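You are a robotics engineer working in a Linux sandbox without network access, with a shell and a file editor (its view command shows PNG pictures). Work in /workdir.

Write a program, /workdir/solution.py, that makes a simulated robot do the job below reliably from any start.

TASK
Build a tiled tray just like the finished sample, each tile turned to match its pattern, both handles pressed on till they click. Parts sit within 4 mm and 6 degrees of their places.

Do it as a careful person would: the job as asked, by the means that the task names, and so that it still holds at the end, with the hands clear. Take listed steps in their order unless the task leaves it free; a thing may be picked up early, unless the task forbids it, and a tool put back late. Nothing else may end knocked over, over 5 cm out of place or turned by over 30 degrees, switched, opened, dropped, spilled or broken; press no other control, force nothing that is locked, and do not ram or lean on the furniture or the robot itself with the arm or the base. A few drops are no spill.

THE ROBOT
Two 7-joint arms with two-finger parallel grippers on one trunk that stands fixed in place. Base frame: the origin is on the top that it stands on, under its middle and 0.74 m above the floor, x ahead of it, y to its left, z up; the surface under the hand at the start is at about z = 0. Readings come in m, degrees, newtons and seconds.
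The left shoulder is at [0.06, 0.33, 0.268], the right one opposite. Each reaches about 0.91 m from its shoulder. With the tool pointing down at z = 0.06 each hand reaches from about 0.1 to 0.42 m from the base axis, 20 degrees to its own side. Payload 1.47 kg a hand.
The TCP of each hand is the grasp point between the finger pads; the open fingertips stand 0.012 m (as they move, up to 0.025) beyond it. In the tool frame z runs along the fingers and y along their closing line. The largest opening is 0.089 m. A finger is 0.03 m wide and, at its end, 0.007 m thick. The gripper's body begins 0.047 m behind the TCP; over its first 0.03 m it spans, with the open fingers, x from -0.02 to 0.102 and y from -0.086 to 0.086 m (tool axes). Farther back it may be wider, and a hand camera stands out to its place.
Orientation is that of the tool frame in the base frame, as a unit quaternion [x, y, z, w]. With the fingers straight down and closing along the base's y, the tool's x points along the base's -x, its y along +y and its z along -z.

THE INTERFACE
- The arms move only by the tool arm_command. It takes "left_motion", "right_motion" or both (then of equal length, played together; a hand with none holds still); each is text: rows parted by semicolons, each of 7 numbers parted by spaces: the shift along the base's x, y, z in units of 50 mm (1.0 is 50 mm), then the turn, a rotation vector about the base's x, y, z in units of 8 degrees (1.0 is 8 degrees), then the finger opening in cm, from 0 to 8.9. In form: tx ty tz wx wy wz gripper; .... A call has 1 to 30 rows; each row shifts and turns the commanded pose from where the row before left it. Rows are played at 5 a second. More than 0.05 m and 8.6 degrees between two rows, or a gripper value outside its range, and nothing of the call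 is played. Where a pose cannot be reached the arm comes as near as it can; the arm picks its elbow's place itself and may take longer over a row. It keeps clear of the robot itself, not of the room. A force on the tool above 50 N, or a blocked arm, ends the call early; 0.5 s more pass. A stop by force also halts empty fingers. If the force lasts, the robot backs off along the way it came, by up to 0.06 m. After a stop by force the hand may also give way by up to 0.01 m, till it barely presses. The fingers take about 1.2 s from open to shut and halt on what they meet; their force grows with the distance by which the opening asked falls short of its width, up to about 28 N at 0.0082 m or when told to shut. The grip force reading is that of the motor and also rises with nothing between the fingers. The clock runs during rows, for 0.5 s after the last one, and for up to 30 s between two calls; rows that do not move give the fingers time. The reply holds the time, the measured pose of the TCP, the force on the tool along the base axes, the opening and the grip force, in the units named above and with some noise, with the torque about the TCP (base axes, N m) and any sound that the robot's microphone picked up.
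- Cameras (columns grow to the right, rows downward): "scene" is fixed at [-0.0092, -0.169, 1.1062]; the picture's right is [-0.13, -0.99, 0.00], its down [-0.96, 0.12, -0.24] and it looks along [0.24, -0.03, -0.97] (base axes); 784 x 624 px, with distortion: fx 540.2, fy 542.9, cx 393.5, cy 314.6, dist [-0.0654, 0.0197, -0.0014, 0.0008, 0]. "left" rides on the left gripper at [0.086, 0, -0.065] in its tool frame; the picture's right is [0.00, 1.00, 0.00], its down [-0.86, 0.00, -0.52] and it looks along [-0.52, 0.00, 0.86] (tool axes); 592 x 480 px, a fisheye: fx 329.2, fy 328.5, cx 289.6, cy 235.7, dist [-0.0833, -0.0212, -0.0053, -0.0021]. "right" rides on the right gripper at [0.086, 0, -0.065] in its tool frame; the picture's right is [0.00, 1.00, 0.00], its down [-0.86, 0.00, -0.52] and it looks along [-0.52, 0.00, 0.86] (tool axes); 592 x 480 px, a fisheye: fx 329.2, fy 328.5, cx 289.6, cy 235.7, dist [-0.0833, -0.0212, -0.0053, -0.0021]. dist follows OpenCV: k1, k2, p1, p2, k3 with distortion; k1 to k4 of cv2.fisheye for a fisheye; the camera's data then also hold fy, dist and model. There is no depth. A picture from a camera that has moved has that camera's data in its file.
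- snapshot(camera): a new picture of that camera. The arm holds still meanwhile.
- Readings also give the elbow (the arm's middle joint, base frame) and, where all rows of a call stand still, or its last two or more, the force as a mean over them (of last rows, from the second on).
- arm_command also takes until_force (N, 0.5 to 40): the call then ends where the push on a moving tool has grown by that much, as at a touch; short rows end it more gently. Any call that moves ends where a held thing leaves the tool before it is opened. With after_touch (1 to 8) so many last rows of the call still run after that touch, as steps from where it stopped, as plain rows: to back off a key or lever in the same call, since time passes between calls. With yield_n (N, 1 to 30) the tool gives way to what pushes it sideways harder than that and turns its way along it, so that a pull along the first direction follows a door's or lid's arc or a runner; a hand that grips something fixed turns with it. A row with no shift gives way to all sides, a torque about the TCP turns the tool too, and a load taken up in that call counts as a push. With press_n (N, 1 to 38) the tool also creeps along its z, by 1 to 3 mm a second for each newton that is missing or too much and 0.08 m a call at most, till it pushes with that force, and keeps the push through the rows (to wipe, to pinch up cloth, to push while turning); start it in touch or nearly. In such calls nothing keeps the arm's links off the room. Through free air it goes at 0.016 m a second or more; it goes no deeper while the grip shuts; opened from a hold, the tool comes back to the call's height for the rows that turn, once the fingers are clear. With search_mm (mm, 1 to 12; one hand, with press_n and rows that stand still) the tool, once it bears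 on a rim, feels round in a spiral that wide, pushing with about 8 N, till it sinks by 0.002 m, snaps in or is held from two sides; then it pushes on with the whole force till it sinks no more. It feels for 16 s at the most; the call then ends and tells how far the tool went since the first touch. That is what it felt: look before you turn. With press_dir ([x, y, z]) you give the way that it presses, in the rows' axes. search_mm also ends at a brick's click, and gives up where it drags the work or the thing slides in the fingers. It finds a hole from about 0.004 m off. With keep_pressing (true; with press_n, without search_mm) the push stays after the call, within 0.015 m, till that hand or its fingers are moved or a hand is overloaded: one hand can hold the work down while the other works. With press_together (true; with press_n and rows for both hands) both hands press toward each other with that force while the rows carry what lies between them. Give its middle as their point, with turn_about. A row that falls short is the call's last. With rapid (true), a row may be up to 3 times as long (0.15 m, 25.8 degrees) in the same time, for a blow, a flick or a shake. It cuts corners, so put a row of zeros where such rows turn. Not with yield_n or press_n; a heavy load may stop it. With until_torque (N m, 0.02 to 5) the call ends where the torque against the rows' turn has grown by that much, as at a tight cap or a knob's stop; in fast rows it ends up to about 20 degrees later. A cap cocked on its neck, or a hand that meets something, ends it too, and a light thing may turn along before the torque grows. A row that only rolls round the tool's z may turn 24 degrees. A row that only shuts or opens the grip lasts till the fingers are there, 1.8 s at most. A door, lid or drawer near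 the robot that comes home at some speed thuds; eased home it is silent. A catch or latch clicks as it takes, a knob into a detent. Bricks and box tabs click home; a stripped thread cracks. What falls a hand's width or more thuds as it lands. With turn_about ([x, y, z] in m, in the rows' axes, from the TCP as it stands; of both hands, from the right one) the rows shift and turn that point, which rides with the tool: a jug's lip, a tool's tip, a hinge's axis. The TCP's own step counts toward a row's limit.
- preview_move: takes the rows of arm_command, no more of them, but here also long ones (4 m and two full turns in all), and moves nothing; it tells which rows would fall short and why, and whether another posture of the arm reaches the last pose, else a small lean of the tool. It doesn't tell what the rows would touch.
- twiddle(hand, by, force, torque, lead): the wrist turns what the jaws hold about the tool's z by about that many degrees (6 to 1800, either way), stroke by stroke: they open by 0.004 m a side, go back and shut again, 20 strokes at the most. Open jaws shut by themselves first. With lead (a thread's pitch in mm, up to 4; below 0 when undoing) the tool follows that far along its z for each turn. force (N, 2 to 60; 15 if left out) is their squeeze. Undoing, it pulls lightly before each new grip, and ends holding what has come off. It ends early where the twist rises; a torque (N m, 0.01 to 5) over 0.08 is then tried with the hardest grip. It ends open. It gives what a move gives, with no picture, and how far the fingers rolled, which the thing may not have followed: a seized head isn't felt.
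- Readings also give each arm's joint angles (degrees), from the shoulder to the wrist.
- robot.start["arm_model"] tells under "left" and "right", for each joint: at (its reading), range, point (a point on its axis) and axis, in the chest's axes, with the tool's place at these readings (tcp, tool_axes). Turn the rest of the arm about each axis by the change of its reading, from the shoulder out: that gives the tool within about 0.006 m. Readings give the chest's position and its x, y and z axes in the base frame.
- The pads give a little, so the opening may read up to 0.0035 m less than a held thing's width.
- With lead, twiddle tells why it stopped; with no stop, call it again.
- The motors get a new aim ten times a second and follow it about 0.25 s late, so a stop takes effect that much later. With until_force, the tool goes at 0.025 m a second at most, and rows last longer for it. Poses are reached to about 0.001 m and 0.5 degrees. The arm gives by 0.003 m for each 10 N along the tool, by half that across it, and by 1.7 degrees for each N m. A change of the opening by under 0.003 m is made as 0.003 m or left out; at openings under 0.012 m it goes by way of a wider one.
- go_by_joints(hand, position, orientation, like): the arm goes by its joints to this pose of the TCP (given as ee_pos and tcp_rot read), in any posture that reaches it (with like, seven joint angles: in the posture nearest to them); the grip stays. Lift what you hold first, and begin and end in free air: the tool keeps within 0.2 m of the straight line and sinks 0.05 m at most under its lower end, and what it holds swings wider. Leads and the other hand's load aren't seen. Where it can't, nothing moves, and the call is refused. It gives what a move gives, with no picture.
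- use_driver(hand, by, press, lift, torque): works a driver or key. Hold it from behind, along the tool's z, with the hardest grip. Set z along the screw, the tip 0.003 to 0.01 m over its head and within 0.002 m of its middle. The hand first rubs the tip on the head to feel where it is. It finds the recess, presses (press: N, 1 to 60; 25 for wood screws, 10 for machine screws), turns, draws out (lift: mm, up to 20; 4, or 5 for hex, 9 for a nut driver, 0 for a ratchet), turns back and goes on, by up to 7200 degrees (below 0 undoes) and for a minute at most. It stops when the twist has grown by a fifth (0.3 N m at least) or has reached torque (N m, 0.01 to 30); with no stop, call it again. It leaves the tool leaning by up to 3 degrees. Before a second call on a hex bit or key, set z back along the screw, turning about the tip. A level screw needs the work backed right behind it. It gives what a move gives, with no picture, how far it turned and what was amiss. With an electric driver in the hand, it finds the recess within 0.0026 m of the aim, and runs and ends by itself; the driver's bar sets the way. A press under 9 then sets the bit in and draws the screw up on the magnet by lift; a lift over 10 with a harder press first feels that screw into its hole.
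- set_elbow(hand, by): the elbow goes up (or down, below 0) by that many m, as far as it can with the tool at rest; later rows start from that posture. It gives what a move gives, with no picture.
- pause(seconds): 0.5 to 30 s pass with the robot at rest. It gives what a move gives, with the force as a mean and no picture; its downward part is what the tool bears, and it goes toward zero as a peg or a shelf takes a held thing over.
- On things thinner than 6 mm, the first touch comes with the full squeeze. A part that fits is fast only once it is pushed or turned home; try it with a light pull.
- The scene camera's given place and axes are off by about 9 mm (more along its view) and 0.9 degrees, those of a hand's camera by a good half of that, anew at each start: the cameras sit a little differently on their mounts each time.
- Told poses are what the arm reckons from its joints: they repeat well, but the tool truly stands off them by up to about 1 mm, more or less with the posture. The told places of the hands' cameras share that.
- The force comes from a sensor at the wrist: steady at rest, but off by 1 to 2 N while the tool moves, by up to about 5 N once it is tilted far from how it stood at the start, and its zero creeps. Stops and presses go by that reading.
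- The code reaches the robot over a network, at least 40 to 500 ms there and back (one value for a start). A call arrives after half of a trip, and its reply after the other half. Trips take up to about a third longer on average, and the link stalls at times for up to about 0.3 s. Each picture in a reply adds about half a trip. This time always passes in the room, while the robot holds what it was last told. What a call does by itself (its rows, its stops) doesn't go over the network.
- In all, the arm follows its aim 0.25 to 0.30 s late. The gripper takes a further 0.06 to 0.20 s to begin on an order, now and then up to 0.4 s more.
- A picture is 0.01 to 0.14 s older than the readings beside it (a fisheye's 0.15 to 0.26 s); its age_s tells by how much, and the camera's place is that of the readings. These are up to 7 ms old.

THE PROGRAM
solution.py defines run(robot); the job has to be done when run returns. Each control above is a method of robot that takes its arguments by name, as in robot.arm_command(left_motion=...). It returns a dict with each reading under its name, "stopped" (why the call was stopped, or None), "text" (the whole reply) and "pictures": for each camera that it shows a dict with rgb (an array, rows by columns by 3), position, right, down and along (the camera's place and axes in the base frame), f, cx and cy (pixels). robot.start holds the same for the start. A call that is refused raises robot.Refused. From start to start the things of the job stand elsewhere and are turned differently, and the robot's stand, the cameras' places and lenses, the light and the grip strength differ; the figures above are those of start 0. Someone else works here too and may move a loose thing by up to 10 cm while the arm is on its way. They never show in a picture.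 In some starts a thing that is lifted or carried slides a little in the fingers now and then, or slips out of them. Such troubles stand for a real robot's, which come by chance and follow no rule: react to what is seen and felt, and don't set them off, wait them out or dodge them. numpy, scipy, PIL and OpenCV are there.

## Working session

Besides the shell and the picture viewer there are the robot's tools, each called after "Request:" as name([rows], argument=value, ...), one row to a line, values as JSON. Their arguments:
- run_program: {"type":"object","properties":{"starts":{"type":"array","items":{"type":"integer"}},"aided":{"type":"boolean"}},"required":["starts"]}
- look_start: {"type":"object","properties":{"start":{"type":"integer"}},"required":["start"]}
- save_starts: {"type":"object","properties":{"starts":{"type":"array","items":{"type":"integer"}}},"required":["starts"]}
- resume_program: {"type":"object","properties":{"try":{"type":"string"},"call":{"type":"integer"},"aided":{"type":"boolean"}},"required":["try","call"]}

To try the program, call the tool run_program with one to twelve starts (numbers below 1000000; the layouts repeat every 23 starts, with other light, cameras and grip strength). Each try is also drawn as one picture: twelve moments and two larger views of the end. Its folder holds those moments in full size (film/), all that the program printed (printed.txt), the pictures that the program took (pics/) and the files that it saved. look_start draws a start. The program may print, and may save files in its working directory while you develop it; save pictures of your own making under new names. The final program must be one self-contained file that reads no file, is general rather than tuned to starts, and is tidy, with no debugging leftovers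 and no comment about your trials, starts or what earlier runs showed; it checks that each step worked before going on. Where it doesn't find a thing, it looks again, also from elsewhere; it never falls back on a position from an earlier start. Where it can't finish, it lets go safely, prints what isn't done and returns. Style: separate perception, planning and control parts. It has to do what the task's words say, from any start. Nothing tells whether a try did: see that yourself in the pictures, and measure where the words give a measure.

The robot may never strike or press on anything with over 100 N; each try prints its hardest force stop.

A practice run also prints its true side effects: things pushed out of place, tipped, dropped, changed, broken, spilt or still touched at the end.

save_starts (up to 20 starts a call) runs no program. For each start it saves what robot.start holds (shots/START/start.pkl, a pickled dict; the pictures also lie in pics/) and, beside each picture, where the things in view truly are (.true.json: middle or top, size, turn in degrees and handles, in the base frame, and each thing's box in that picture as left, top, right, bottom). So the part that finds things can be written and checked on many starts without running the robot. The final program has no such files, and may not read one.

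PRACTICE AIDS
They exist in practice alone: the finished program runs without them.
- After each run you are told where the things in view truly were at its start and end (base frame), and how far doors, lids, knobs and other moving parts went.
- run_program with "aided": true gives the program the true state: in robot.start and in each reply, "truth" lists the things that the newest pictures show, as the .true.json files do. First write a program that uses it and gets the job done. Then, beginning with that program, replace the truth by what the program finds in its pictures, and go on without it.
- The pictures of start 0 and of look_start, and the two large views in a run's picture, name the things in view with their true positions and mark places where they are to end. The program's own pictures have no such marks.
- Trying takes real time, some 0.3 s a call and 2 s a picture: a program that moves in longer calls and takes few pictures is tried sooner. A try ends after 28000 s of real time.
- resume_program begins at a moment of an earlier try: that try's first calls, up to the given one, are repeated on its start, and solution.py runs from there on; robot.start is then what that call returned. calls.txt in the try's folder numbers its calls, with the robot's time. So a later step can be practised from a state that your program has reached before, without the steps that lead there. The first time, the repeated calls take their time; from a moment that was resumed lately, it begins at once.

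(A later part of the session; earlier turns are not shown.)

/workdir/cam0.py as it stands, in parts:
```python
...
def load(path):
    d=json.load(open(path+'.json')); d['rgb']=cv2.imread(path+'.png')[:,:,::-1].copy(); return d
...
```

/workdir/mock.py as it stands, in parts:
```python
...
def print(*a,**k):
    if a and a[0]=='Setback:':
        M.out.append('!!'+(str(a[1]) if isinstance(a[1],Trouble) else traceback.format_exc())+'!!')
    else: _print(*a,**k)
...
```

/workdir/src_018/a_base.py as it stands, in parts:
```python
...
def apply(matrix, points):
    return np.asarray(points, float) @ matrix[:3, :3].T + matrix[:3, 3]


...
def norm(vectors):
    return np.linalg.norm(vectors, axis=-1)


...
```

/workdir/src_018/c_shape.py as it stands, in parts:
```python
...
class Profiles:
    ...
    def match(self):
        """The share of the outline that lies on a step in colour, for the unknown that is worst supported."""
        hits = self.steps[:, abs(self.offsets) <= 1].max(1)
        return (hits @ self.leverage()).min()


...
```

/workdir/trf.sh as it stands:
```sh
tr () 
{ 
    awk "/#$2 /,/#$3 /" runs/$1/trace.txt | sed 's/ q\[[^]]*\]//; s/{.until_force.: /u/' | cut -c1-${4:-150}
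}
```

```bash
cd /workdir; cat > t69.py <<'E'
import pickle,sys,numpy as np
from scipy.spatial.transform import Rotation as R
np.set_printoptions(precision=2,suppress=True)
rows=[]
for run in sys.argv[1:]:
    log=pickle.load(open(f'runs/{run}/log.pkl','rb')); prev=None; chain=[]
    for name,kw,r in log:
        if name=='snapshot': continue
        if isinstance(r,str): continue
        h=kw.get('hand') or ('left' if 'left_motion' in kw else 'right')
        p=np.array(r[h+'_ee_pos'])*1000; q=R.from_quat(r[h+'_tcp_rot'])
        if name=='arm_command' and not r['stopped'] and prev and prev[0]==h and prev[3] and np.linalg.norm(np.array(r[h+'_contact_force'])[:2])<1.5:
            M=np.array([[float(x) for x in row.split()] for row in kw[h+'_motion'].split(';')])
            d=M[:,:3].sum(0)*50; rot=R.identity()
            for w in M[:,3:6]: rot=R.from_rotvec(np.radians(w*8))*rot
            e=p-prev[1]-d; er=np.degrees((q*(rot*prev[2]).inv()).as_rotvec())
            rows.append((np.linalg.norm(d),*e,*er,np.linalg.norm(M[-1,:3])*50,e@d/max(np.linalg.norm(d),1e-6),'until_force' in kw, prev[4]))
        prev=(h,p,q,name!='start' and not r.get('stopped'),name=='go_by_joints')
rows=np.array(rows,float)
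for go in (0,1):
  for lo,hi in ((0,.01),(.01,3),(3,8),(8,20),(20,45),(45,200)):
    s=rows[(rows[:,0]>=lo)&(rows[:,0]<hi)&(rows[:,10]==go)]
    if len(s): print(go,lo,hi,len(s),'med|e|',np.median(abs(s[:,1:4]),0),'p90',np.percentile(abs(s[:,1:4]),90,axis=0),'rot',np.percentile(abs(s[:,4:7]),90,axis=0),'along',np.median(s[:,8]).round(2))
E
python3 t69.py 018_start{24,26,27,28,29,32,33,42,43}
```

```text
0 0 0.01 633 med|e| [0.1 0.1 0.1] p90 [0.5  0.4  0.58] rot [0.12 0.14 0.11] along 0.0
0 0.01 3 135 med|e| [0.24 0.18 0.24] p90 [0.61 0.61 0.53] rot [0.22 0.26 0.17] along -0.32
0 3 8 188 med|e| [0.31 0.31 0.37] p90 [0.86 0.78 0.73] rot [0.29 0.3  0.29] along -0.07
0 8 20 258 med|e| [0.29 0.29 0.37] p90 [0.73 0.7  0.93] rot [0.29 0.29 0.26] along 0.0
0 20 45 577 med|e| [0.3 0.3 0.3] p90 [0.69 0.73 0.7 ] rot [0.21 0.19 0.22] along 0.1
0 45 200 551 med|e| [0.3 0.3 0.3] p90 [0.7  0.67 0.7 ] rot [0.15 0.15 0.11] along -0.0
1 0 0.01 121 med|e| [0.1 0.2 0.1] p90 [0.5 0.7 0.3] rot [0.21 0.14 0.22] along 0.0
1 8 20 4 med|e| [0.21 0.25 0.45] p90 [0.44 0.66 0.49] rot [0.12 0.16 0.36] along -0.45
1 20 45 359 med|e| [0.36 0.36 0.3 ] p90 [0.9  0.97 0.71] rot [0.24 0.23 0.3 ] along 0.0
1 45 200 205 med|e| [0.39 0.37 0.32] p90 [0.87 0.99 0.74] rot [0.24 0.22 0.3 ] along 0.18
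```

```bash
cd /workdir; . trf.sh; tr 018_start14 85 188 160 | grep -v "feel <find_pin" | grep -v "^          loose .*tile"| cut -c1-150 | head -150
```

```text
   #85 t174 arm r p[ 354.3 -189.7  152.7] F[-0.1, 0.1, -0.3] w28.0/0   
   #86 t177 go_ r p[ 298.2 -407.9   88. ] F[0.5, 0.4, -0.1] w28.0/0 offlike 1  
   #87 snap 25
       fit_loose <pick m0.00 long rail [ 272.53 -411.26   10.  ] y7.21 t0.0 moved [-0.07  0.57 -1.22]
   #88 t180 go_ r p[ 273.  -464.   126.4] F[0.2, 0.4, -0.7] w28.0/0 offlike 2  
   #89 snap 26
       fit_loose <pick m0.00 long rail [ 272.54 -411.34   10.  ] y7.86 t0.0 moved [-0.06  0.5  -1.22]
>>> Setback: a long rail is no longer where it was
RECOVER 
   #90 t181 arm r p[ 272.8 -464.2  125.9] F[0.3, -0.1, -0.3] w32.0/0   
   #91 t182 arm r p[ 272.5 -463.9  141. ] F[-0.4, 0.9, -1.0] w32.0/0   
   #92 t184 arm r p[ 272.8 -464.2  140.8] F[0.1, 0.4, -0.5] w88.5/0   
   #93 t186 go_ r p[ 368.8 -215.2  142.9] F[0.2, 0.1, -0.2] w88.5/0 offlike 1  
   #94 snap 27
   #95 t190 go_ r p[ 342.7 -225.4  142.6] F[0.2, 0.0, -0.2] w88.5/0 offlike 0  
   #96 snap 28
   #97 t192 go_ r p[232.8  31.6 254.6] F[-0.4, 0.3, -0.6] w88.5/0 offlike 2  
   #98 snap 29
   #99 t193 go_ r p[375.5  32.9 254.4] F[-0.3, 0.6, -0.4] w88.5/0 offlike 6  
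   #100 snap 30
   #101 t197 go_ r p[ 245.9 -218.8  254.2] F[0.1, 0.0, -0.7] w88.5/0 offlike 1  
   #102 snap 31
   #103 t199 go_ r p[ 399.7 -208.2  255.9] F[0.4, 0.3, 0.0] w88.5/0 offlike 1  
   #104 snap 32
   #105 t200 go_ r p[ 436.7 -426.4  257.2] F[-0.2, 0.5, 0.0] w88.5/0 offlike 2  
   #106 snap 33
   #107 t204 go_ r p[ 393.6 -621.8  254.2] F[0.2, 0.1, -0.2] w88.5/0 offlike 1  
   #108 snap 34
   #109 t205 go_ r p[ 185.7 -628.6  257. ] F[-0.2, 0.3, 0.1] w88.5/0 offlike 1  
   #110 snap 35
   #111 t208 go_ r p[ 208.4 -468.3  254.9] F[0.0, 0.6, -0.1] w88.5/0 offlike 4  
   #112 snap 36
       fit_outlines <fit_tray m0.94 moved [ 0.12 -0.58  1.78] 0.09
       take_stock <g missing []
          rack [ 0.   48.61  0.  ] y0.00 t0.0
          tray bottom [ 360.57 -203.56    9.78] y94.40 t0.0
          long rail [ 275.29 -210.31   19.91] y94.21 t0.1
          loose long rail [ 199.25 -414.21   11.33] y7.48 t0.0
          loose short rail [ 171.02 -511.09   11.87] y28.77 t0.0
          loose short rail [ 480.84 -497.94   11.75] y16.25 t0.1
          loose handle [ 296.03 -657.18    6.15] y-4.86 t95.0
          loose handle [ 238.04 -704.27    6.37] y146.47 t95.0
FILL long rail [  0.  -84.5] cpu 73
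PICK right long rail [ 199.25 -414.21   11.33] y7.48 t0.0 cost 4.3 tilt 0 roll 0 along -86 open 28
   #113 t234 arm r p[ 208.3 -468.4  254.6] F[0.0, 0.1, -0.5] w28.5/0   
   #114 t236 go_ r p[ 283.8 -402.3   87.9] F[0.1, 0.5, -0.1] w28.5/0 offlike 0  
   #115 snap 37
       fit_loose <pick m1.00 long rail [ 197.68 -411.92   10.12] y7.34 t0.0 moved [-1.56  2.28 -1.2 ]
   #116 t238 arm r p[ 282.5 -400.8   54. ] F[0.6, 0.0, 0.4] w28.5/0   
   #117 t240 arm r p[ 282.7 -400.6   31.7] F[0.5, 0.0, 0.2] w28.5/0 u3}  
       feel <come_down [ 0.22  0.4  -0.12] [-0.13  0.23 -0.12]
   #118 t241 arm r p[ 282.8 -400.7   31.9] F[0.5, 0.1, 0.0] w16.0/24   
   #119 t242 arm r p[ 282.5 -400.8   86.8] F[0.4, 0.1, 0.1] w16.0/24   
MOUNT 
   #120 t245 go_ r p[ 382.3 -391.1  108.7] F[0.0, 0.1, -0.5] w16.0/24 offlike 0  
   #121 t247 go_ r p[ 485.9 -279.4   96.8] F[0.0, 0.7, -0.7] w16.0/24 offlike 1  
   #122 snap 38
       fit_part <measure_held m1.00 moved [ 0.67 -0.05  0.18] [ 0.    1.72 -0.16]
       fit_part <measure_held m1.00 moved [-0.62 -0.14  0.65] [ 0.02  0.47 -0.04]
   #123 t250 arm r p[ 414.9 -218.7   95.8] F[0.2, 0.0, -0.8] w16.0/24   
   #124 snap 39
       fit_outlines <fit_tray m1.00 moved [-0.2  -0.08  1.15] 0.11
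   #125 t251 arm r p[ 456.8 -283.    87.9] F[0.0, 0.2, -0.8] w16.0/24   
   #126 t252 arm r p[ 457.5 -285.8   82.4] F[0.2, 0.5, -0.5] w16.0/24   
   #127 t256 arm r p[ 457.2 -285.6   72.9] F[0.5, 0.6, 0.3] w16.0/24 u2} stopped in row 16 (right hand): TOUCH 
       hole <touch_pins 0 [ 0.22  5.84 -0.36]
   #128 t257 arm r p[ 456.7 -285.6   81.5] F[0.4, 0.3, -0.7] w16.0/24   
   #129 t258 arm r p[ 457.3 -283.9   77.3] F[0.5, 0.3, -0.7] w16.0/24   
   #130 t262 arm r p[ 457.3 -282.6   75.4] F[0.3, 0.5, -0.5] w16.0/24 u2} stopped in row 18 (right hand): TOUCH 
       hole <touch_pins 1 [ 0.84  5.5  -2.17]
   #131 t263 arm r p[ 457.4 -283.5   76.3] F[0.0, 0.0, -0.4] w16.0/24   
   #132 t264 arm r p[ 451.7 -284.3   75.5] F[0.1, 0.3, -0.6] w16.0/24   
   #133 t266 arm r p[ 451.8 -284.5   71.7] F[0.0, 0.3, -0.3] w16.0/23 u2} stopped in row 8 (right hand): TOUCH 
       hole <find_pin 0 [-0.21  0.42 -0.46]
   #134 t267 arm r p[ 452.3 -283.8   75.9] F[0.3, 0.4, -1.0] w16.0/24   
   #135 t269 arm r p[ 451.9 -283.1   71.9] F[0.1, 0.5, 0.1] w16.0/23 u2} stopped in row 8 (right hand): TOUCH 
       hole <find_pin 0 [-1.6   0.63 -0.26]
   #136 t270 arm r p[ 450.7 -284.    75.9] F[0.2, 0.5, -1.1] w16.0/24   
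   #137 t273 arm r p[ 451.3 -284.4   71.2] F[0.0, 0.2, 0.3] w16.0/24 u2} stopped in row 9 (right hand): TOUCH 
       hole <find_pin 0 [-0.35 -0.07 -0.96]
   #138 t274 arm r p[ 451.5 -283.3   75.2] F[0.5, 0.4, -0.7] w16.0/24   
   #139 t276 arm r p[ 451.5 -283.6   71.5] F[-0.2, 0.1, 0.0] w16.0/24 u2} stopped in row 8 (right hand): TOUCH 
       hole <find_pin 0 [-1.13  0.19 -0.66]
   #140 t277 arm r p[ 451.1 -283.8   76. ] F[0.2, 0.4, -0.8] w16.0/23   
   #141 t280 arm r p[ 451.  -283.9   71.3] F[0.1, 0.1, 0.4] w16.0/24 u2} stopped in row 10 (right hand): TOUCH 
       hole <find_pin 0 [-0.83 -0.29 -0.83]
   #142 t281 arm r p[ 451.3 -283.2   75.5] F[-0.2, 0.3, -0.9] w16.0/24   
   #143 t283 arm r p[ 451.7 -282.7   72.4] F[0.1, 0.4, -0.1] w16.0/24 u2} stopped in row 7 (right hand): TOUCH 
       hole <find_pin 0 [-2.01  0.43  0.24]
   #144 t284 arm r p[ 450.7 -283.7   75.7] F[0.0, 1.0, -0.7] w16.0/24   
   #145 t286 arm r p[ 450.9 -283.8   70.8] F[0.0, 0.4, -0.4] w16.0/23 u2} stopped in row 10 (right hand): TOUCH 
       hole <find_pin 0 [-0.98 -0.45 -1.36]
   #146 t288 arm r p[ 450.7 -282.4   76.1] F[0.5, 0.2, -0.4] w16.0/24   
   #147 t290 arm r p[ 451.2 -282.4   72.2] F[0.1, 0.8, -0.1] w16.0/23 u2} stopped in row 7 (right hand): TOUCH 
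       hole <find_pin 0 [-2.35 -0.05  0.04]
   #148 t290 arm r p[ 450.1 -283.4   75.3] F[0.4, 0.3, -0.4] w16.0/24   
   #149 t294 arm r p[ 450.7 -283.7   65.1] F[0.4, 0.5, -0.2] w16.0/24 u2}  
       hole <find_pin 0 [-1.1  -0.64 -7.06]
   #150 t295 arm r p[ 450.4 -283.8   64.7] F[0.6, 0.5, -0.4] w16.0/24   
   #151 t297 arm r p[ 451.1 -282.9   64.8] F[-0.3, 0.7, 1.0] w16.0/23 u2} stopped in row 7 (right hand): TOUCH 
       hole <find_pin 1 [-1.09 -0.12 -0.35]
   #152 t298 arm r p[ 450.4 -284.    64.8] F[0.2, 0.3, -0.6] w16.0/24   
   #153 t301 arm r p[ 450.8 -283.5   66. ] F[0.1, 0.1, 0.6] w16.0/24 u2} stopped in row 10 (right hand): TOUCH 
       hole <find_pin 1 [-0.33 -0.43 -0.55]
   #154 t302 arm r p[ 450.6 -283.7   65. ] F[0.1, 0.2, -0.7] w16.0/24   
   #155 t305 arm r p[ 450.4 -283.1   64.6] F[-0.4, 0.3, 0.2] w16.0/24 u2} stopped in row 11 (right hand): TOUCH 
       hole <find_pin 1 [-0.76 -1.91 -1.95]
   #156 t306 arm r p[ 450.8 -283.5   64.5] F[-0.1, -0.4, -0.5] w16.0/24   
   #157 t308 arm r p[ 450.9 -282.8   64.8] F[0.4, 0.5, -0.5] w16.0/24 u2} stopped in row 10 (right hand): TOUCH 
       hole <find_pin 1 [-1.02 -2.02 -1.73]
   #158 t310 arm r p[ 451.  -283.2   64.6] F[0.6, 0.4, -0.3] w16.0/24   
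   #159 t312 arm r p[ 450.3 -282.    64.5] F[0.3, 0.2, -0.3] w16.0/24 u2} stopped in row 11 (right hand): TOUCH 
       hole <find_pin 1 [-1.75 -0.86 -2.87]
   #160 t314 arm r p[ 450.3 -283.9   65.3] F[0.6, 0.5, -1.0] w16.0/24   
   #161 t317 arm r p[ 450.5 -283.3   64.4] F[-0.1, 0.7, -0.1] w16.0/23 u2} stopped in row 12 (right hand): TOUCH 
       hole <find_pin 1 [-0.43 -2.42 -2.98]
   #162 t318 arm r p[ 450.4 -283.4   65.1] F[0.1, 0.3, -0.6] w16.0/24   
   #163 t321 arm r p[ 450.9 -283.    65.1] F[-0.4, 0.5, 0.5] w16.0/23 u2} stopped in row 12 (right hand): TOUCH 
       hole <find_pin 1 [-0.41 -3.16 -4.2 ]
       middle <slip_on_pins [-1.05 -1.42 -3.24]
   #164 t321 arm r p[ 450.3 -282.7   64.5] F[0.4, -0.9, 1.5] w16.0/23   
   #165 t324 arm r p[ 449.6 -282.6   52.7] F[-0.1, 0.8, -0.7] w16.0/24 u2.5} stopped in row 10 (right hand): TOUCH 
       feel <slip_on_pins [ 0.04 -0.38 12.68] [ 0.09 -0.09  0.32]
   #166 t325 arm r p[ 450.6 -282.4   55.3] F[0.1, 0.1, -0.4] w16.0/24   
   #167 t326 arm r p[ 450.7 -282.    52.5] F[0.3, 0.6, -0.6] w16.0/24 u2.5} stopped in row 4 (right hand): TOUCH 
       feel <slip_on_pins [ 0.89 -0.1  12.48] [ 0.09 -0.09 -0.17]
   #168 t327 arm r p[ 449.5 -282.9   54.9] F[0.3, 0.2, -0.6] w16.0/24   
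   #169 t329 arm r p[ 449.8 -282.9   53. ] F[0.0, -0.2, 0.1] w16.0/24 u2.5} stopped in row 4 (right hand): TOUCH 
       feel <slip_on_pins [ 0.8  -0.59 12.98] [-0.23 -0.1  -0.  ]
   #170 t330 arm r p[ 450.5 -282.8   54.6] F[-1.0, 0.3, 0.1] w16.0/24   
   #171 t331 arm r p[ 450.8 -282.6   52. ] F[0.4, 0.2, -0.3] w16.0/23 u2.5} stopped in row 4 (right hand): TOUCH 
       feel <slip_on_pins [ 0.66 -0.   11.98] [-0.14 -0.34  0.32]
   #172 t332 arm r p[ 450.  -281.3   54.6] F[0.5, -1.0, 0.2] w16.0/24   
   #173 t334 arm r p[ 450.4 -281.6   51.2] F[0.2, 0.1, 0.2] w16.0/24 u2.5} stopped in row 4 (right hand): TOUCH 
       feel <slip_on_pins [ 1.04 -0.16 11.18] [ 0.17 -0.   -0.17]
   #174 t335 arm r p[ 449.6 -283.1   52.5] F[-0.2, 0.8, -2.3] w16.0/24   
   #175 t336 arm r p[ 450.2 -283.2   51.1] F[-0.2, 0.6, -0.3] w16.0/23 u2.5} stopped in row 4 (right hand): TOUCH 
       feel <slip_on_pins [ 1.06 -0.19 11.08] [ 0.01 -0.01 -0.17]
   #176 t337 arm r p[ 451.2 -282.2   52.7] F[0.0, 0.3, -2.2] w16.0/24   
   #177 t338 arm r p[ 451.3 -282.    51.1] F[-0.3, 0.9, -0.3] w16.0/23 u2.5} stopped in row 3 (right hand): TOUCH 
       feel <slip_on_pins [ 0.82 -0.11 11.08] [ 0.01 -0.01 -0.17]
   #178 t339 arm r p[ 449.  -282.4   52.6] F[0.5, -0.2, -2.2] w16.0/24   
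   #179 t340 arm r p[ 449.5 -282.3   51.2] F[-0.1, 1.1, 0.1] w16.0/24 u2.5} stopped in row 3 (right hand): TOUCH 
       feel <slip_on_pins [ 0.91 -0.49 11.18] [ 0.01 -0.01 -0.17]
   #180 t341 arm r p[ 450.7 -283.8   52.6] F[-0.4, 1.1, -1.8] w16.0/24   
   #181 t342 arm r p[ 451.1 -283.9   51.1] F[-0.3, 1.1, -0.3] w16.0/24 u2.5} stopped in row 4 (right hand): TOUCH 
       feel <slip_on_pins [ 1.07 -0.65 11.08] [ 0.01 -0.01 -0.17]
   #182 t344 arm r p[ 450.8 -281.5   52.7] F[0.5, -0.3, -2.0] w16.0/24   
   #183 t345 arm r p[ 451.1 -281.3   51. ] F[-0.2, 0.8, -0.1] w16.0/24 u2.5} stopped in row 4 (right hand): TOUCH 
       feel <slip_on_pins [ 1.17 -0.22 10.98] [ 0.01 -0.01 -0.17]
```

```bash
cd /workdir; . trf.sh; tr 018_start14 183 200 160 | cut -c1-150; grep -A12 "take_stock" runs/018_start14/trace.txt | grep -E "tray bottom|long rail|missing" | head -30; cat t46.py; ls runs/018_start14 runs/018_start14/film
```

```text
   #183 t345 arm r p[ 451.1 -281.3   51. ] F[-0.2, 0.8, -0.1] w16.0/24 u2.5} stopped in row 4 (right hand): TOUCH 
       feel <slip_on_pins [ 1.17 -0.22 10.98] [ 0.01 -0.01 -0.17]
>>> Setback: the long rail does not go down on its pins
RECOVER 
   #184 t346 arm r p[ 450.  -281.2   90.3] F[0.1, 0.5, -3.5] w16.5/24   
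SET_DOWN 
   #185 t348 go_ r p[ 388.4 -316.4  106.7] F[2.1, 0.2, -2.9] w16.5/24 offlike 1  
   #186 t351 go_ r p[ 623.5 -554.8   85.2] F[-0.3, 0.2, -3.5] w16.8/24 offlike 1  
   #187 t352 arm r p[ 623.7 -554.8   56.2] F[-0.5, 1.2, 0.2] w16.5/24   
   #188 t354 arm r p[ 623.6 -555.3   41. ] F[0.1, 0.9, 0.0] w16.0/24 u5} stopped in row 8 (right hand): TOUCH 
       feel <set_down [ 0.53 -0.17 10.49] [ 0.2  -0.06  0.04]
   #189 t355 arm r p[ 623.7 -555.4   40.9] F[0.0, 0.5, 0.3] w24.0/0   
   #190 t357 arm r p[ 623.3 -554.8   87. ] F[0.1, 0.7, 0.3] w24.0/0   
   #191 t359 arm r p[ 623.4 -555.3   86. ] F[0.2, 0.2, -0.4] w88.7/0   
   #192 t360 go_ r p[ 513.1 -348.3  304.3] F[0.0, 0.5, -0.2] w88.7/0 offlike 3  
   #193 t362 go_ r p[ 356.5 -233.2  143.2] F[0.1, 0.3, -0.1] w88.7/0 offlike 0  
   #194 snap 40
   #195 t365 go_ r p[ 346.  -208.2  142.7] F[0.1, 0.1, -0.4] w88.7/0 offlike 1  
   #196 snap 41
   #197 t367 go_ r p[225.3  20.1 254.9] F[-0.3, 0.4, 0.0] w88.7/0 offlike 2  
   #198 snap 42
   #199 t369 go_ r p[379.4  40.7 255. ] F[-0.1, 0.2, -0.4] w88.7/0 offlike 8  
   #200 snap 43
       take_stock <g missing []
          tray bottom [ 322.17 -205.79    9.64] y172.96 t0.1
          loose long rail [ 295.18 -348.43   11.57] y6.38 t0.0
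          loose long rail [ 272.6  -411.84   11.22] y7.72 t0.0
       take_stock <g missing []
          tray bottom [ 360.57 -203.56    9.78] y94.40 t0.0
          long rail [ 275.29 -210.31   19.91] y94.21 t0.1
          loose long rail [ 199.25 -414.21   11.33] y7.48 t0.0
       take_stock <g missing ['short rail']
          tray bottom [ 622.93 -670.83    8.33] y47.08 t0.0
          long rail [ 560.14 -612.73   18.47] y46.90 t0.0
          loose long rail [ 149.56 -523.54   11.54] y28.85 t179.9
       take_stock <g missing ['tray bottom']
          tray bottom [ 622.93 -670.83    8.  ] y47.08 t0.0
          long rail [ 560.14 -612.72   18.12] y46.90 t0.1
       take_stock <g missing ['tray bottom']
          tray bottom [ 622.93 -670.83    8.  ] y47.08 t0.0
          long rail [ 560.14 -612.72   18.12] y46.90 t0.1
>>> Setback: could not find: tray bottom
       take_stock <g missing ['tray bottom']
          tray bottom [ 622.93 -670.83    8.  ] y47.08 t0.0
          long rail [ 560.14 -612.72   18.12] y46.90 t0.1
       take_stock <g missing []
          tray bottom [ 622.34 -671.15    9.5 ] y-132.24 t0.0
          long rail [ 685.81 -728.52   19.57] y-132.43 t0.1
          loose long rail [ 581.07 -628.66   19.67] y60.94 t0.0
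       take_stock <g missing []
          tray bottom [ 621.83 -671.38   10.71] y-132.22 t0.0
          long rail [ 685.32 -728.73   20.81] y-132.40 t0.1
          loose long rail [ 426.74 -262.9     9.91] y100.50 t0.0
exec(open('/workdir/ld.py').read())
ims=[]
for a in sys.argv[1:]:
    run,calls=a.split(':'); vs,_=load_run(run)
    for c in calls.split(','):
        im=np.ascontiguousarray(vs[int(c)].picture['rgb'][...,::-1]); cv2.putText(im,run[4:]+':'+c,(5,15),0,.5,(0,255,255),1); ims.append(im)
    _RC.clear()
sheet('a.jpg',ims,3 if len(ims)>4 else 2)
runs/018_start14:
calls.txt
film
film.png
fits.pkl
log.pkl
pics
printed.txt
solution.py
trace.txt

runs/018_start14/film:
00_0s.png
01_31s.png
02_93s.png
03_118s.png
04_149s.png
05_186s.png
06_262s.png
07_330s.png
08_450s.png
09_606s.png
10_880s.png
11_1043s.png
```

```bash
cd /workdir; cat > t70.py <<'E'
import pickle,sys,re,numpy as np
from scipy.spatial.transform import Rotation as R
for run in sys.argv[1:]:
    log=pickle.load(open(f'runs/{run}/log.pkl','rb')); out=''
    def tq(c):
        name,kw,r=log[c]; h='left' if 'left_motion' in kw else 'right'
        return R.from_quat(r[h+'_tcp_rot']).inv().apply(r[h+'_torque'])[1], r['stopped']
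    for l in open(f'runs/{run}/trace.txt'):
        if l.startswith('FILL'): kind=l[5]+l.split()[2][0]
        if l.startswith('PICK'): al=l.split('along')[1].split()[0]
        m=re.match(r'\s+#(\d+)',l)
        if m: c=int(m.group(1))
        if l.startswith('MOUNT') and kind[1]!='t': out+=f'\n   {kind}#{c} a{al}:'
        if 'hole <' in l:
            v=[float(x) for x in l.split('[')[1].split(']')[0].split()]; e=l.split('[')[0].split()[-1]
            t,s=tq(c); t0,_=tq(c-1)
            if e=='1': out+=' %s%.1f%s(%.0f)'%('T' if 'touch' in l else '',v[2],'' if s else '*',(t-t0)*100)
        if 'feel <slip_on' in l:
            v=[float(x) for x in l.split('[')[1].split(']')[0].split()];out+=' [%.1f %.0f]'%(v[2],(tq(c)[0]-t0)*100)
    print(run,out)
E
python3 t70.py 018_start{14,17,24,25,26,27,28,32,33,43} | cut -c1-230 | grep -v ':$'
```

```text
018_start14 
   lr#40 a-26: T-5.1(-4) -8.0*(1) [-0.2 -2]
   lr#119 a-86: T-2.2(2) -0.3(-31) -0.6(-18) -1.9(-14) -1.7(-0) -2.9(-10) -3.0(1) -4.2(-29) [12.7 0] [12.5 2] [13.0 -21] [12.0 -8] [11.2 15] [11.1 -17] [11.1 11] [11.2 19] [11.1 12] [11.0 14]
018_start17 
   lr#70 a-58: T-2.3(-16) -7.5*(-1) [-0.0 -11]
   lr#153 a-26: T0.5(-21) -8.4*(-4) [0.2 4]
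   sr#484 a-1: T-0.6(-12) -0.8(-6) -0.7(3) -0.6(7) 1.2(8) -0.3(-6) 2.6(2) 2.1(-10) 3.0(-5) -7.2*(4) [0.6 5]
   sr#555 a-1: T1.4(-4) 0.6(4) -1.8(-13) -2.0(-2) 2.3(-13) 1.3(-2) 3.2(4) 1.3(0) 3.9(-9) 5.0(-4) 2.3(8) 3.9(-1) 3.9(-1) 1.8(6) 3.6(-3) 0.5(-8) 1.5(-4)
   sr#641 a-1: T-0.2(-9) 1.6(3) -0.8(6) 2.8(-5) 1.2(-4) -0.4(-5) 2.5(-4) 2.8(6) 0.6(3) 2.1(-5) -1.1(4) 2.4(-10) 1.9(-1)
018_start24 
   lr#65 a-26: T0.9(-22) -6.6*(-2) [0.3 -2]
   lr#104 a-26: T1.1(-18) -7.7*(0) [0.0 3]
   sr#393 a-1: T-2.3(-4) 2.8(-4) -0.8(2) -5.3(-9) [0.2 -6]
   sr#452 a-60: T0.3(-11) -5.9*(1) [0.5 -3]
   h[#498 a-1: T-3.3(-3) 2.9(-7) 4.1(-5) 3.2(-9) -6.8*(-1) [1.8 -5]
   h[#585 a-1: T-0.2(-7) 1.1(0) -2.3(-1) 0.6(-10) 2.1(13) -5.6(15) [1.3 10]
018_start25 
   lr#61 a-26: T9.2(-23) -6.9*(-4) [0.3 -3]
   lr#100 a-26: T11.8(0) -7.5*(1) [0.1 -3]
018_start26 
   lr#41 a-26: T0.6(-0) -5.8*(-1) [0.6 0]
   lr#80 a-26: T1.4(4) -7.2*(1) [-0.1 0]
   sr#384 a-16: T-0.4(-14) -6.7*(-1) [0.0 5]
   sr#453 a-60: T0.7(-22) -5.5*(-1) [0.4 -8]
   h[#481 a-1: T-0.1(-4) -4.3(-4) [1.6 -1]
   h[#572 a-1: T-1.3(-5) -1.9(-8) -6.4*(1) [3.3 2]
018_start27 
   lr#39 a-26: T-1.3(1) -7.1*(2) [0.2 4]
   lr#78 a-26: T-0.1(9)
   lr#157 a-26: T-0.1(-2)
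   lr#237 a-26: T-0.6(2)
   lr#318 a-26: T-0.2(-20) 0.3(-6) -7.3*(2) [0.1 -3]
   sr#643 a-1: T-0.3(-7) -6.5*(4) [0.2 7]
   sr#697 a-1: T-0.4(-4) 0.1(-1) -6.5*(-4) [13.5 -7] [13.2 -5] [0.6 2]
   h[#731 a-1: T0.4(1) -5.0(-0) [2.9 -10]
   h[#983 a31: T-3.5(2) -5.3*(-2) [3.0 -5]
018_start28 
   lr#72 a-58: T-1.1(-19) -6.8*(1) [-0.1 -25]
   lr#156 a-26: T-5.7(-13) -1.8(5) -6.6*(1) [0.7 -3]
   sr#524 a-1: T-1.2(-2) -0.7(2) -1.3(3) -1.1(-2) -0.4(3) -5.2*(-0) [0.5 3]
   sr#600 a-16: T-4.2(-1) -0.4(-9) 3.6(2) -0.2(-1) -8.0*(-3) [0.3 3]
   h[#696 a-1: T-5.8(-17)
   h[#774 a-1: T-7.1(-4)
   h[#851 a-1: T5.9(-9) -6.5(5) [1.5 -0]
   h[#1002 a-17: T-3.3(-2) -0.3(-7) -1.4(-10) -1.1(-6) -0.6(-0) -0.5(4) -1.6(-6) -0.9(-5) -1.2(-1) -1.0(3)
   h[#1086 a-17: T-1.1(-2) 1.2(-3) -1.9(-18) -3.2(1) -1.7(-14) 2.2(-7) -1.8(-2) -1.8(1) 2.0(-5) -1.2(-0) 0.7(-8) 1.8(0) 0.3(-0)
   h[#1164 a-17: T-2.9(-5)
   h[#1241 a-17: T-3.4(-6) -1.3(-5) 2.0(1) -1.0(-3) -0.3(-0) 0.6(-4) 2.5(6) 0.4(-0) 1.4(6) 0.9(10) 0.9(4) 2.8(4) 2.5(7) 1.8(8) 0.1(5) 0.5(4)
   h[#1381 a-1: T-1.3(-4) 2.1(-3) -0.0(-8) -1.6(-1) -1.0(-11) -1.3(-22) 1.7(-3) -1.9(-15) -0.5(-5) -1.3(-3)
   h[#1452 a-17: T-3.0(-7)
018_start32 
   lr#41 a-26: T0.5(-4) -8.1*(-0) [0.5 0]
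   lr#69 a-26: T-0.5(-16) -6.7*(-4) [0.4 -14]
   sr#365 a-1: T-1.6(-5) -4.4(2) [10.1 11] [0.8 3]
   sr#421 a-16: T-0.2(-21) -1.3(1) -7.0*(2) [11.2 5] [2.5 12]
   h[#453 a-50: T-1.8(-8) 1.6(1) -3.4(4) 1.4(10) -1.0(-7) 1.1(-7) 2.1(2) 1.2(2) 2.4(-2) 1.5(-7) 0.7(-1) 1.5(-4) 2.7(-4) -1.3(-9) -1.9(-8) -2.3(-8) -0.7(-2)
   h[#535 a-1: T-2.1(-9) -2.4(5) -2.0(5) -5.7*(-3) [3.2 1]
   h[#592 a-1: T-3.4(-6)
   h[#670 a-1: T-2.0(-10) 1.9(1) 1.2(11) -2.4(-3) 1.9(-2) 3.6(-1) 3.3(-10) 0.5(6) -1.4(2) -1.4(-2) 1.8(4) 1.7(1) 1.7(-20) 1.4(-2) -3.5(5) 1.4(-4) 2.2(-2)
   h[#753 a-1: T-0.4(-15) 1.4(-2) -2.8(-2) -2.6(1) -6.7(1) [1.4 -2]
018_start33 
   lr#42 a-26: T-1.0(-3) -7.4*(3) [0.0 5]
   lr#109 a-26: T-0.1(-11) -0.5(-6) -7.1*(-6) [0.3 -7]
   sr#548 a-1: T-1.2(-1) 2.2(-1) -0.6(-1) -4.4(-1) [0.5 -1]
   sr#606 a-1: T-0.8(-13) 3.5(6) -1.0(1) 2.9(-1) -0.9(-1) -1.5(-1) -0.3(1) 3.2(-4) -0.8(1) 1.3(-3) -0.2(-4)
   sr#678 a-1: T0.6(-18) 0.4(2) -1.0(-3) -1.6(-8) -0.8(-3) 3.4(-6) 3.2(5) 2.8(-4) 0.1(-14) 1.8(-5) -5.9*(-6) [1.6 -3]
   h[#724 a-1: T-3.1(-12)
   h[#802 a-1: T-2.5(-8) 0.1(-2) 0.6(2) -0.9(-6) 4.0(-3) -7.2*(12) [1.2 7]
   h[#869 a-1: T-3.2(1) 3.7(-0) 2.9(0) 3.9(-6) 2.5(2) 0.8(-2) 0.6(4) 4.1(-1) 1.5(-6) 1.3(-1) -0.3(3) 1.8(10) 4.5(-13) 2.7(2) 4.5(-14) -5.0(6) [4.5 7] [1.5 9]
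018_start43 
   lr#42 a-26: T-0.6(-14) -8.1*(-6) [0.2 -2]
   lr#87 a-26: T-0.4(-14) -8.4*(3) [-0.0 -13]
   sr#404 a-1: T7.5(-1) -3.7(-4) 0.7(6) -0.3(-8) -0.1(-8) 0.2(1) -7.4*(-2) [0.6 -7]
   sr#468 a-60: T-1.5(-17) -6.7*(-4) [0.1 -4]
   h[#502 a-1: T1.8(-11) -1.5(2) 0.5(-1) -0.4(4) -6.7*(-4) [1.4 -9]
   h[#537 a-1: T-0.7(-4) -2.2(-15) 0.2(5) -1.2(-2) -1.6(-10) -1.9(-9) -2.1(5) -6.5(-4) [1.6 -9]
```

```bash
cd /workdir; . trf.sh; tr 018_start17 566 606 130 | sed 's/stopped in row/row/; s/(right hand): TOUCH//; s/ w[0-9./]* / /' | awk '/^   #/{printf "\n%s",$0; next}{sub(/^ +/," "); printf "%s",$0}' | sed 's/feel <find_pin/d/; s/hole <find_pin/h/' | cut -c1-200;  tr 018_start33 880 915 130 | sed 's/stopped in row/row/; s/(right hand): TOUCH//; s/ w[0-9./]* / /' | awk '/^   #/{printf "\n%s",$0; next}{sub(/^ +/," "); printf "%s",$0}' | sed 's/feel <find_pin/d/; s/hole <find_pin/h/' | cut -c1-200
```

```text
   #566 t1209 arm r p[ 403.7 -331.4   71.4] F[0.6, 1.1, -0.2] u2} row 19   hole <touch_pins 1 [-0.22  5.14  1.39]
   #567 t1210 arm r p[ 401.3 -332.8   76.3] F[0.4, 0.6, -0.7]   
   #568 t1212 arm r p[ 399.4 -327.4   78. ] F[0.5, 0.7, -0.8]   
   #569 t1215 arm r p[ 399.1 -327.5   73.2] F[0.7, 0.7, -0.5] u2} row 9   d [-0.09  0.79  6.46] [-0.09  0.33 -0.24] h 0 [-1.09 -1.04 -0.06]
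   #570 t1216 arm r p[ 400.2 -328.    77.2] F[0.5, 0.4, -1.1]   
   #571 t1219 arm r p[ 399.7 -327.9   71.8] F[0.8, 0.5, -1.1] u2} row 10   d [0.4  0.56 5.06] [-0.06  0.22  0.01] h 0 [-1.48 -0.02 -1.62]
   #572 t1221 arm r p[ 399.  -327.5   77.2] F[0.5, 0.6, -1.0]   
   #573 t1225 arm r p[ 399.2 -328.3   66.5] F[0.7, 0.3, -0.8] u2}   d [ 0.42  0.55 -0.24] [-0.17  0.19  0.01] h 0 [-0.83  0.15 -6.88]
   #574 t1226 arm r p[ 399.2 -328.3   66.5] F[0.7, 0.3, -0.8]   
   #575 t1228 arm r p[ 399.6 -327.6   65.5] F[1.4, -0.6, -1.5] u2} row 6   d [-1.    0.04  4.24] [ 1.02 -2.04  0.07] h 1 [-0.69 -0.44  0.6 ]
   #576 t1229 arm r p[ 399.8 -327.9   66.7] F[1.8, -0.8, -0.5]   
   #577 t1232 arm r p[ 400.3 -327.6   64.3] F[0.7, -0.3, -0.7] u2} row 9   d [-0.73  0.44  3.04] [ 0.82 -1.27  0.  ] h 1 [-0.94  0.17 -1.75]
   #578 t1234 arm r p[ 399.9 -328.    67.3] F[1.4, -1.1, -1.1]   
   #579 t1237 arm r p[ 400.5 -327.4   64.3] F[0.7, 0.2, -0.7] u2} row 12   d [-0.5   0.91  3.04] [ 0.57 -1.22  0.17] h 1 [-1.14  0.19 -2.  ]
   #580 t1238 arm r p[ 399.7 -327.8   67.5] F[1.5, -0.2, -0.4]   
   #581 t1240 arm r p[ 400.  -328.1   66.2] F[0.8, -0.9, -1.5] u2} row 5   d [-1.    0.21  4.94] [ 1.19 -2.71 -0.16] h 1 [-1.08  1.13  2.29]
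   #582 t1242 arm r p[ 399.6 -328.    67.3] F[0.6, 0.9, -1.4]   
   #583 t1244 arm r p[ 400.  -327.5   65.5] F[0.6, -1.9, -2.0] u2} row 6   d [-1.    0.81  4.24] [ 1.35 -2.43  0.2 ] h 1 [-1.31 -0.06  1.34]
   #584 t1245 arm r p[ 399.8 -327.8   67.5] F[1.2, -1.3, -1.7]   
   #585 t1247 arm r p[ 400.  -327.6   66.8] F[0.4, -0.8, -1.0] u2} row 3   d [-0.99  0.77  5.54] [ 1.66 -2.71 -0.03] h 1 [-1.43  0.33  3.22]
   #586 t1248 arm r p[ 399.3 -327.4   67.6] F[1.4, -0.4, -0.9]   
   #587 t1250 arm r p[ 400.1 -327.2   65.9] F[0.8, -0.1, -1.4] u2} row 6   d [-0.9   1.11  4.64] [ 1.49 -2.04  0.06] h 1 [-1.42 -0.21  1.33]
   #588 t1252 arm r p[ 399.  -327.7   67.2] F[1.9, -0.5, -0.7]   
   #589 t1254 arm r p[ 398.9 -327.8   66.8] F[0.4, 0.4, -1.5] u2} row 3   d [-2.09  0.57  5.54] [ 1.89 -3.12 -0.03] h 1 [-0.57 -0.02  3.93]
   #590 t1255 arm r p[ 399.1 -327.7   67.8] F[0.9, 0.6, -1.2]   
   #591 t1256 arm r p[ 399.2 -327.4   67.7] F[0.8, 0.0, -1.2] u2} row 3   d [-1.8   0.91  6.44] [ 1.81 -3.26 -0.05] h 1 [-1.06 -0.16  4.95]
   #592 t1258 arm r p[ 399.2 -327.4   67.7] F[1.0, 0.1, -1.2]   
   #593 t1260 arm r p[ 399.7 -327.    66.3] F[0.5, 0.4, -0.8] u2} row 5   d [-1.3   1.31  5.04] [ 1.27 -2.57 -0.05] h 1 [-1.32 -0.21  2.27]
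   #594 t1261 arm r p[ 399.7 -327.6   67. ] F[0.6, -1.4, -1.1]   
   #595 t1263 arm r p[ 399.7 -327.5   66.8] F[0.6, 0.1, -1.4] u2} row 4   d [-1.3   0.81  5.54] [ 1.47 -3.35 -0.16] h 1 [-1.41  0.48  3.92]
   #596 t1264 arm r p[ 399.5 -327.7   66.5] F[-0.1, 0.4, -1.5]   
   #597 t1266 arm r p[ 399.7 -327.5   66.6] F[0.6, 0.4, -0.9] u2} row 3   d [-1.3   0.81  5.34] [ 1.92 -3.24  0.31] h 1 [-1.46 -0.42  3.89]
   #598 t1267 arm r p[ 399.7 -327.7   67.4] F[1.0, -0.1, -1.0]   
   #599 t1269 arm r p[ 400.1 -326.7   66.1] F[0.7, 0.2, -0.9] u2} row 6   d [-0.9   1.61  4.84] [ 1.02 -2.52  0.06] h 1 [-1.75 -0.35  1.81]
   #600 t1270 arm r p[ 399.3 -327.4   67.8] F[2.4, -1.0, -1.8]   
   #601 t1272 arm r p[ 399.7 -327.    67.3] F[0.3, 0.0, -1.5] u2} row 4   d [-1.3   1.31  6.04] [ 1.44 -2.77 -0.05] h 1 [-1.43 -0.23  3.64]
   #602 t1274 arm r p[ 399.7 -327.    67.3] F[0.3, 0.3, -1.1]   
   #603 t1276 arm r p[ 400.3 -326.6   65.8] F[0.9, -0.4, -1.4] u2} row 7   d [-0.76  1.73  4.54] [ 1.15 -1.66  0.17] h 1 [-1.66 -0.59  0.49]
   #604 t1278 arm r p[ 399.3 -326.7   67.3] F[1.6, -0.6, -0.6]   
   #605 t1280 arm r p[ 400.1 -327.    65.7] F[1.2, 0.2, -0.7] u2} row 6   d [-0.9   1.31  4.44] [ 1.35 -2.43 -0.16] h 1 [-1.64  0.09  1.54]>>> Setback: the short rail does not find its pinRECOVER 
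   #606 t1281 arm r p[ 399.  -325.9   90.3] F[0.5, 0.3, -0.9]   

   #880 t1795 arm r p[ 238.1 -587.7   96.2] F[-1.3, 0.8, 0.1] u2} row 23   hole <touch_pins 1 [-0.87  5.42 -3.17]
   #881 t1796 arm r p[ 241.7 -590.4  103. ] F[-0.8, 0.5, -0.7]   
   #882 t1797 arm r p[ 238.4 -595.2  103.5] F[-1.1, 0.2, -0.6]   
   #883 t1800 arm r p[ 238.7 -595.    97.7] F[-1.4, 1.0, 0.5] u2} row 11   d [0.27 0.38 5.11] [-0.06 -0.04 -0.03] h 0 [-0.98  0.37 -1.78]
   #884 t1802 arm r p[ 237.4 -595.4  102.9] F[-0.9, 0.3, -1.0]   
   #885 t1804 arm r p[ 237.6 -595.3   98.4] F[-0.9, 0.2, -0.6] u2} row 10   d [-0.38  0.4   5.81] [-0.02  0.06 -0.13] h 0 [-1.62 -0.84 -1.23]
   #886 t1806 arm r p[ 238.7 -595.7  103.4] F[-0.8, 0.2, -0.9]   
   #887 t1809 arm r p[ 238.5 -595.6   98.2] F[-1.2, 0.6, 0.4] u2} row 10   d [-0.45  0.62  5.61] [-0.06 -0.04 -0.03] h 0 [-0.68 -0.19 -1.28]
   #888 t1810 arm r p[ 238.  -593.5  103.4] F[-1.0, 0.2, -1.0]   
   #889 t1814 arm r p[ 238.2 -594.    92.6] F[-0.6, -0.4, -0.9] u2}   d [0.36 0.11 0.01] [-0.06 -0.04 -0.03] h 0 [-2.05  0.69 -6.89]
   #890 t1815 arm r p[ 238.2 -594.    92.7] F[-0.7, -0.1, -0.7]   
   #891 t1816 arm r p[ 238.2 -594.    92.4] F[-0.6, -0.3, -0.2] u2} row 2   d [ 2.61 -2.68  5.14] [ 2.68  2.49 -0.06] h 1 [-1.7   0.78  3.69]
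   #892 t1817 arm r p[ 238.2 -594.    92.4] F[-0.7, -0.1, -0.5]   
   #893 t1819 arm r p[ 237.9 -593.6   92.1] F[-0.9, 0.2, -0.5] u2} row 4   d [ 2.31 -2.28  4.84] [ 2.37  2.37 -0.16] h 1 [-1.93  0.88  2.92]
   #894 t1820 arm r p[ 238.  -593.7   92.9] F[-0.3, -0.4, -0.5]   
   #895 t1822 arm r p[ 237.8 -593.7   92.5] F[-0.7, -0.4, -0.8] u2} row 4   d [ 2.21 -2.38  5.24] [ 2.62  2.64 -0.06] h 1 [-2.25  0.55  3.88]
   #896 t1823 arm r p[ 238.1 -593.9   93.1] F[0.1, -1.1, -1.1]   
   #897 t1825 arm r p[ 238.1 -593.3   91.8] F[-1.0, 0.7, -0.5] u2} row 6   d [ 2.51 -1.98  4.54] [ 2.43  2.22 -0.06] h 1 [-1.97  1.21  2.53]
   #898 t1826 arm r p[ 237.8 -593.5   92.7] F[-0.7, -0.6, -0.6]   
   #899 t1828 arm r p[ 236.8 -592.5   91.4] F[-0.3, -1.2, -1.8] u2} row 7   d [ 1.21 -1.18  4.14] [ 2.07  1.38 -0.17] h 1 [-2.69  1.31  0.85]
   #900 t1830 arm r p[ 237.8 -593.5   93.2] F[-0.7, 0.5, -1.0]   
   #901 t1832 arm r p[ 236.5 -592.8   91. ] F[-0.7, 0.2, -0.5] u2} row 7   d [ 1.19 -1.28  3.74] [1.94 1.68 0.14] h 1 [-2.78 -0.17  0.62]
   #902 t1833 arm r p[ 238.  -594.    93.2] F[-1.4, 1.0, -0.3]   
   #903 t1835 arm r p[ 237.8 -593.8   93. ] F[-1.7, 1.6, -0.6] u2} row 3   d [ 2.03 -2.13  5.74] [ 2.63  2.39 -0.2 ] h 1 [-2.03  0.82  4.12]
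   #904 t1836 arm r p[ 237.7 -593.9   92.9] F[-2.0, 0.9, -0.5]   
   #905 t1838 arm r p[ 236.5 -592.9   91.9] F[-0.7, 0.3, -0.9] u2} row 6   d [ 0.6  -1.31  4.64] [1.95 1.68 0.27] h 1 [-2.7  -0.08  1.52]
   #906 t1839 arm r p[ 238.2 -593.4   92.7] F[-1.6, -0.4, -1.2]   
   #907 t1841 arm r p[ 237.2 -592.8   91.5] F[-1.1, 0.0, -0.5] u2} row 6   d [ 1.11 -1.37  4.24] [2.26 1.54 0.19] h 1 [-2.43  1.02  1.33]
   #908 t1842 arm r p[ 237.9 -593.4   93.8] F[-0.7, -0.2, -1.1]   
   #909 t1845 arm r p[ 237.1 -592.1   90.8] F[-2.2, -0.2, -0.6] u2} row 10   d [ 0.82 -0.68  3.54] [ 1.66  1.3  -0.15] h 1 [-2.46  1.75 -0.29]
   #910 t1846 arm r p[ 238.1 -593.1   93.2] F[-1.3, 0.0, -0.7]   
   #911 t1848 arm r p[ 237.2 -592.5   92. ] F[-0.6, -0.8, -0.8] u2} row 6   d [ 1.52 -0.57  4.74] [ 1.99  1.79 -0.13] h 1 [-2.62  0.89  1.78]
   #912 t1850 arm r p[ 237.1 -593.8   93.3] F[0.2, -0.6, -0.3]   
   #913 t1851 arm r p[ 236.9 -593.7   93.1] F[0.5, -1.0, -1.8] u2} row 3   d [ 1.88 -1.65  5.84] [2.6  2.65 0.01] h 1 [-2.85 -0.89  4.47]
   #914 t1852 arm r p[ 236.8 -593.6   93.5] F[-0.5, 0.0, -1.0]   
   #915 t1854 arm r p[ 236.1 -593.3   92.1] F[-0.3, -0.3, -1.4] u2} row 5  
```

```bash
cd /workdir; . trf.sh; tr 018_start17 676 712 160 | grep -v "tile \[" | grep -v "go_\|snap" | cut -c1-150; python3 t46.py 018_start17:686,688
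```

```text
   #676 t1434 arm r p[ 401.7 -327.6   64.2] F[-0.3, 1.3, -0.7] w16.0/25   
   #677 t1436 arm r p[ 401.3 -328.1   63.8] F[-0.1, 1.1, -1.4] w16.0/25 u2} stopped in row 6 (right hand): TOUCH 
       feel <find_pin [ 1.21 -2.09  5.28] [-1.53  2.35 -0.1 ]
       hole <find_pin 1 [-1.98 -1.21  2.44]
   #678 t1437 arm r p[ 401.7 -327.5   64.9] F[0.5, 2.2, -0.4] w16.0/25   
   #679 t1439 arm r p[ 400.8 -328.2   63.1] F[0.9, 1.3, -1.5] w16.0/25 u2} stopped in row 6 (right hand): TOUCH 
       feel <find_pin [ 0.71 -2.19  4.58] [-1.56  2.47 -0.55]
       hole <find_pin 1 [-2.5  -0.38  1.9 ]
   #680 t1440 arm r p[ 401.6 -328.2   63.8] F[0.7, 0.9, -0.9] w16.0/25   
>>> Setback: the right hand does not get to where it should
RECOVER 
   #681 t1442 arm r p[ 401.5 -328.5   90.9] F[0.8, 0.5, -0.9] w16.0/25   
SET_DOWN 
>>> Setback: a short rail is not in the right hand
RECOVER 
   #683 t1447 arm r p[ 297.5 -615.4   91.7] F[0.9, -0.1, -0.9] w10.0/0   
   #684 t1448 arm r p[ 297.6 -615.   106.9] F[1.2, 0.3, -1.2] w10.0/0   
   #685 t1451 arm r p[ 297.5 -615.1  106.5] F[1.3, 0.3, -1.2] w88.7/0   
       fit_outlines <fit_tray m0.98 moved [-0.33 -2.45  0.64] -0.76
       take_stock <g missing []
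          rack [ 0.  44.9  0. ] y0.00 t0.0
          tray bottom [ 347.1  -233.05    8.64] y118.55 t0.2
          long rail [ 272.84 -273.55   18.88] y118.66 t0.2
          long rail [ 421.28 -192.52   18.41] y118.56 t0.2
          short rail [ 294.57 -136.88   18.48] y-151.58 t0.2
          loose short rail [ 297.67 -601.      8.7 ] y-3.89 t90.0
          loose handle [ 465.61 -491.62    6.57] y-104.61 t95.0
          loose handle [ 296.85 -718.11    5.78] y159.30 t95.0
       fit_outlines <fit_tray m0.91 moved [-0.22  0.4   0.49] 0.06
       measure_tiles <make_room 
        [ 0.82 -0.05] -0.2 [-0.01  0.61] -0.3 [-0.49  0.69] -0.3 [-1.16  0.16] -0.2
        [ 1.71 -0.16] -0.0 [ 0.31 -0.68] -0.1 [-0.05 -0.32] -0.0 [-0.61 -0.  ] -0.0
        [0.99 0.44] -0.1 [0.96 0.69] -0.1 [0.53 0.06] -0.1 [0.03 0.48] -0.0
FILL short rail [-109.5    0. ] cpu 229
>>> Setback: the place of a short rail cannot be reached
RECOVER Traceback (most recent call last):
  File "/workdir/t46.py", line 6, in <module>
    im=np.ascontiguousarray(vs[int(c)].picture['rgb'][...,::-1]); cv2.putText(im,run[4:]+':'+c,(5,15),0,.5,(0,255,255),1); ims.append(im)
                            ~~^^^^^^^^
KeyError: 686
```

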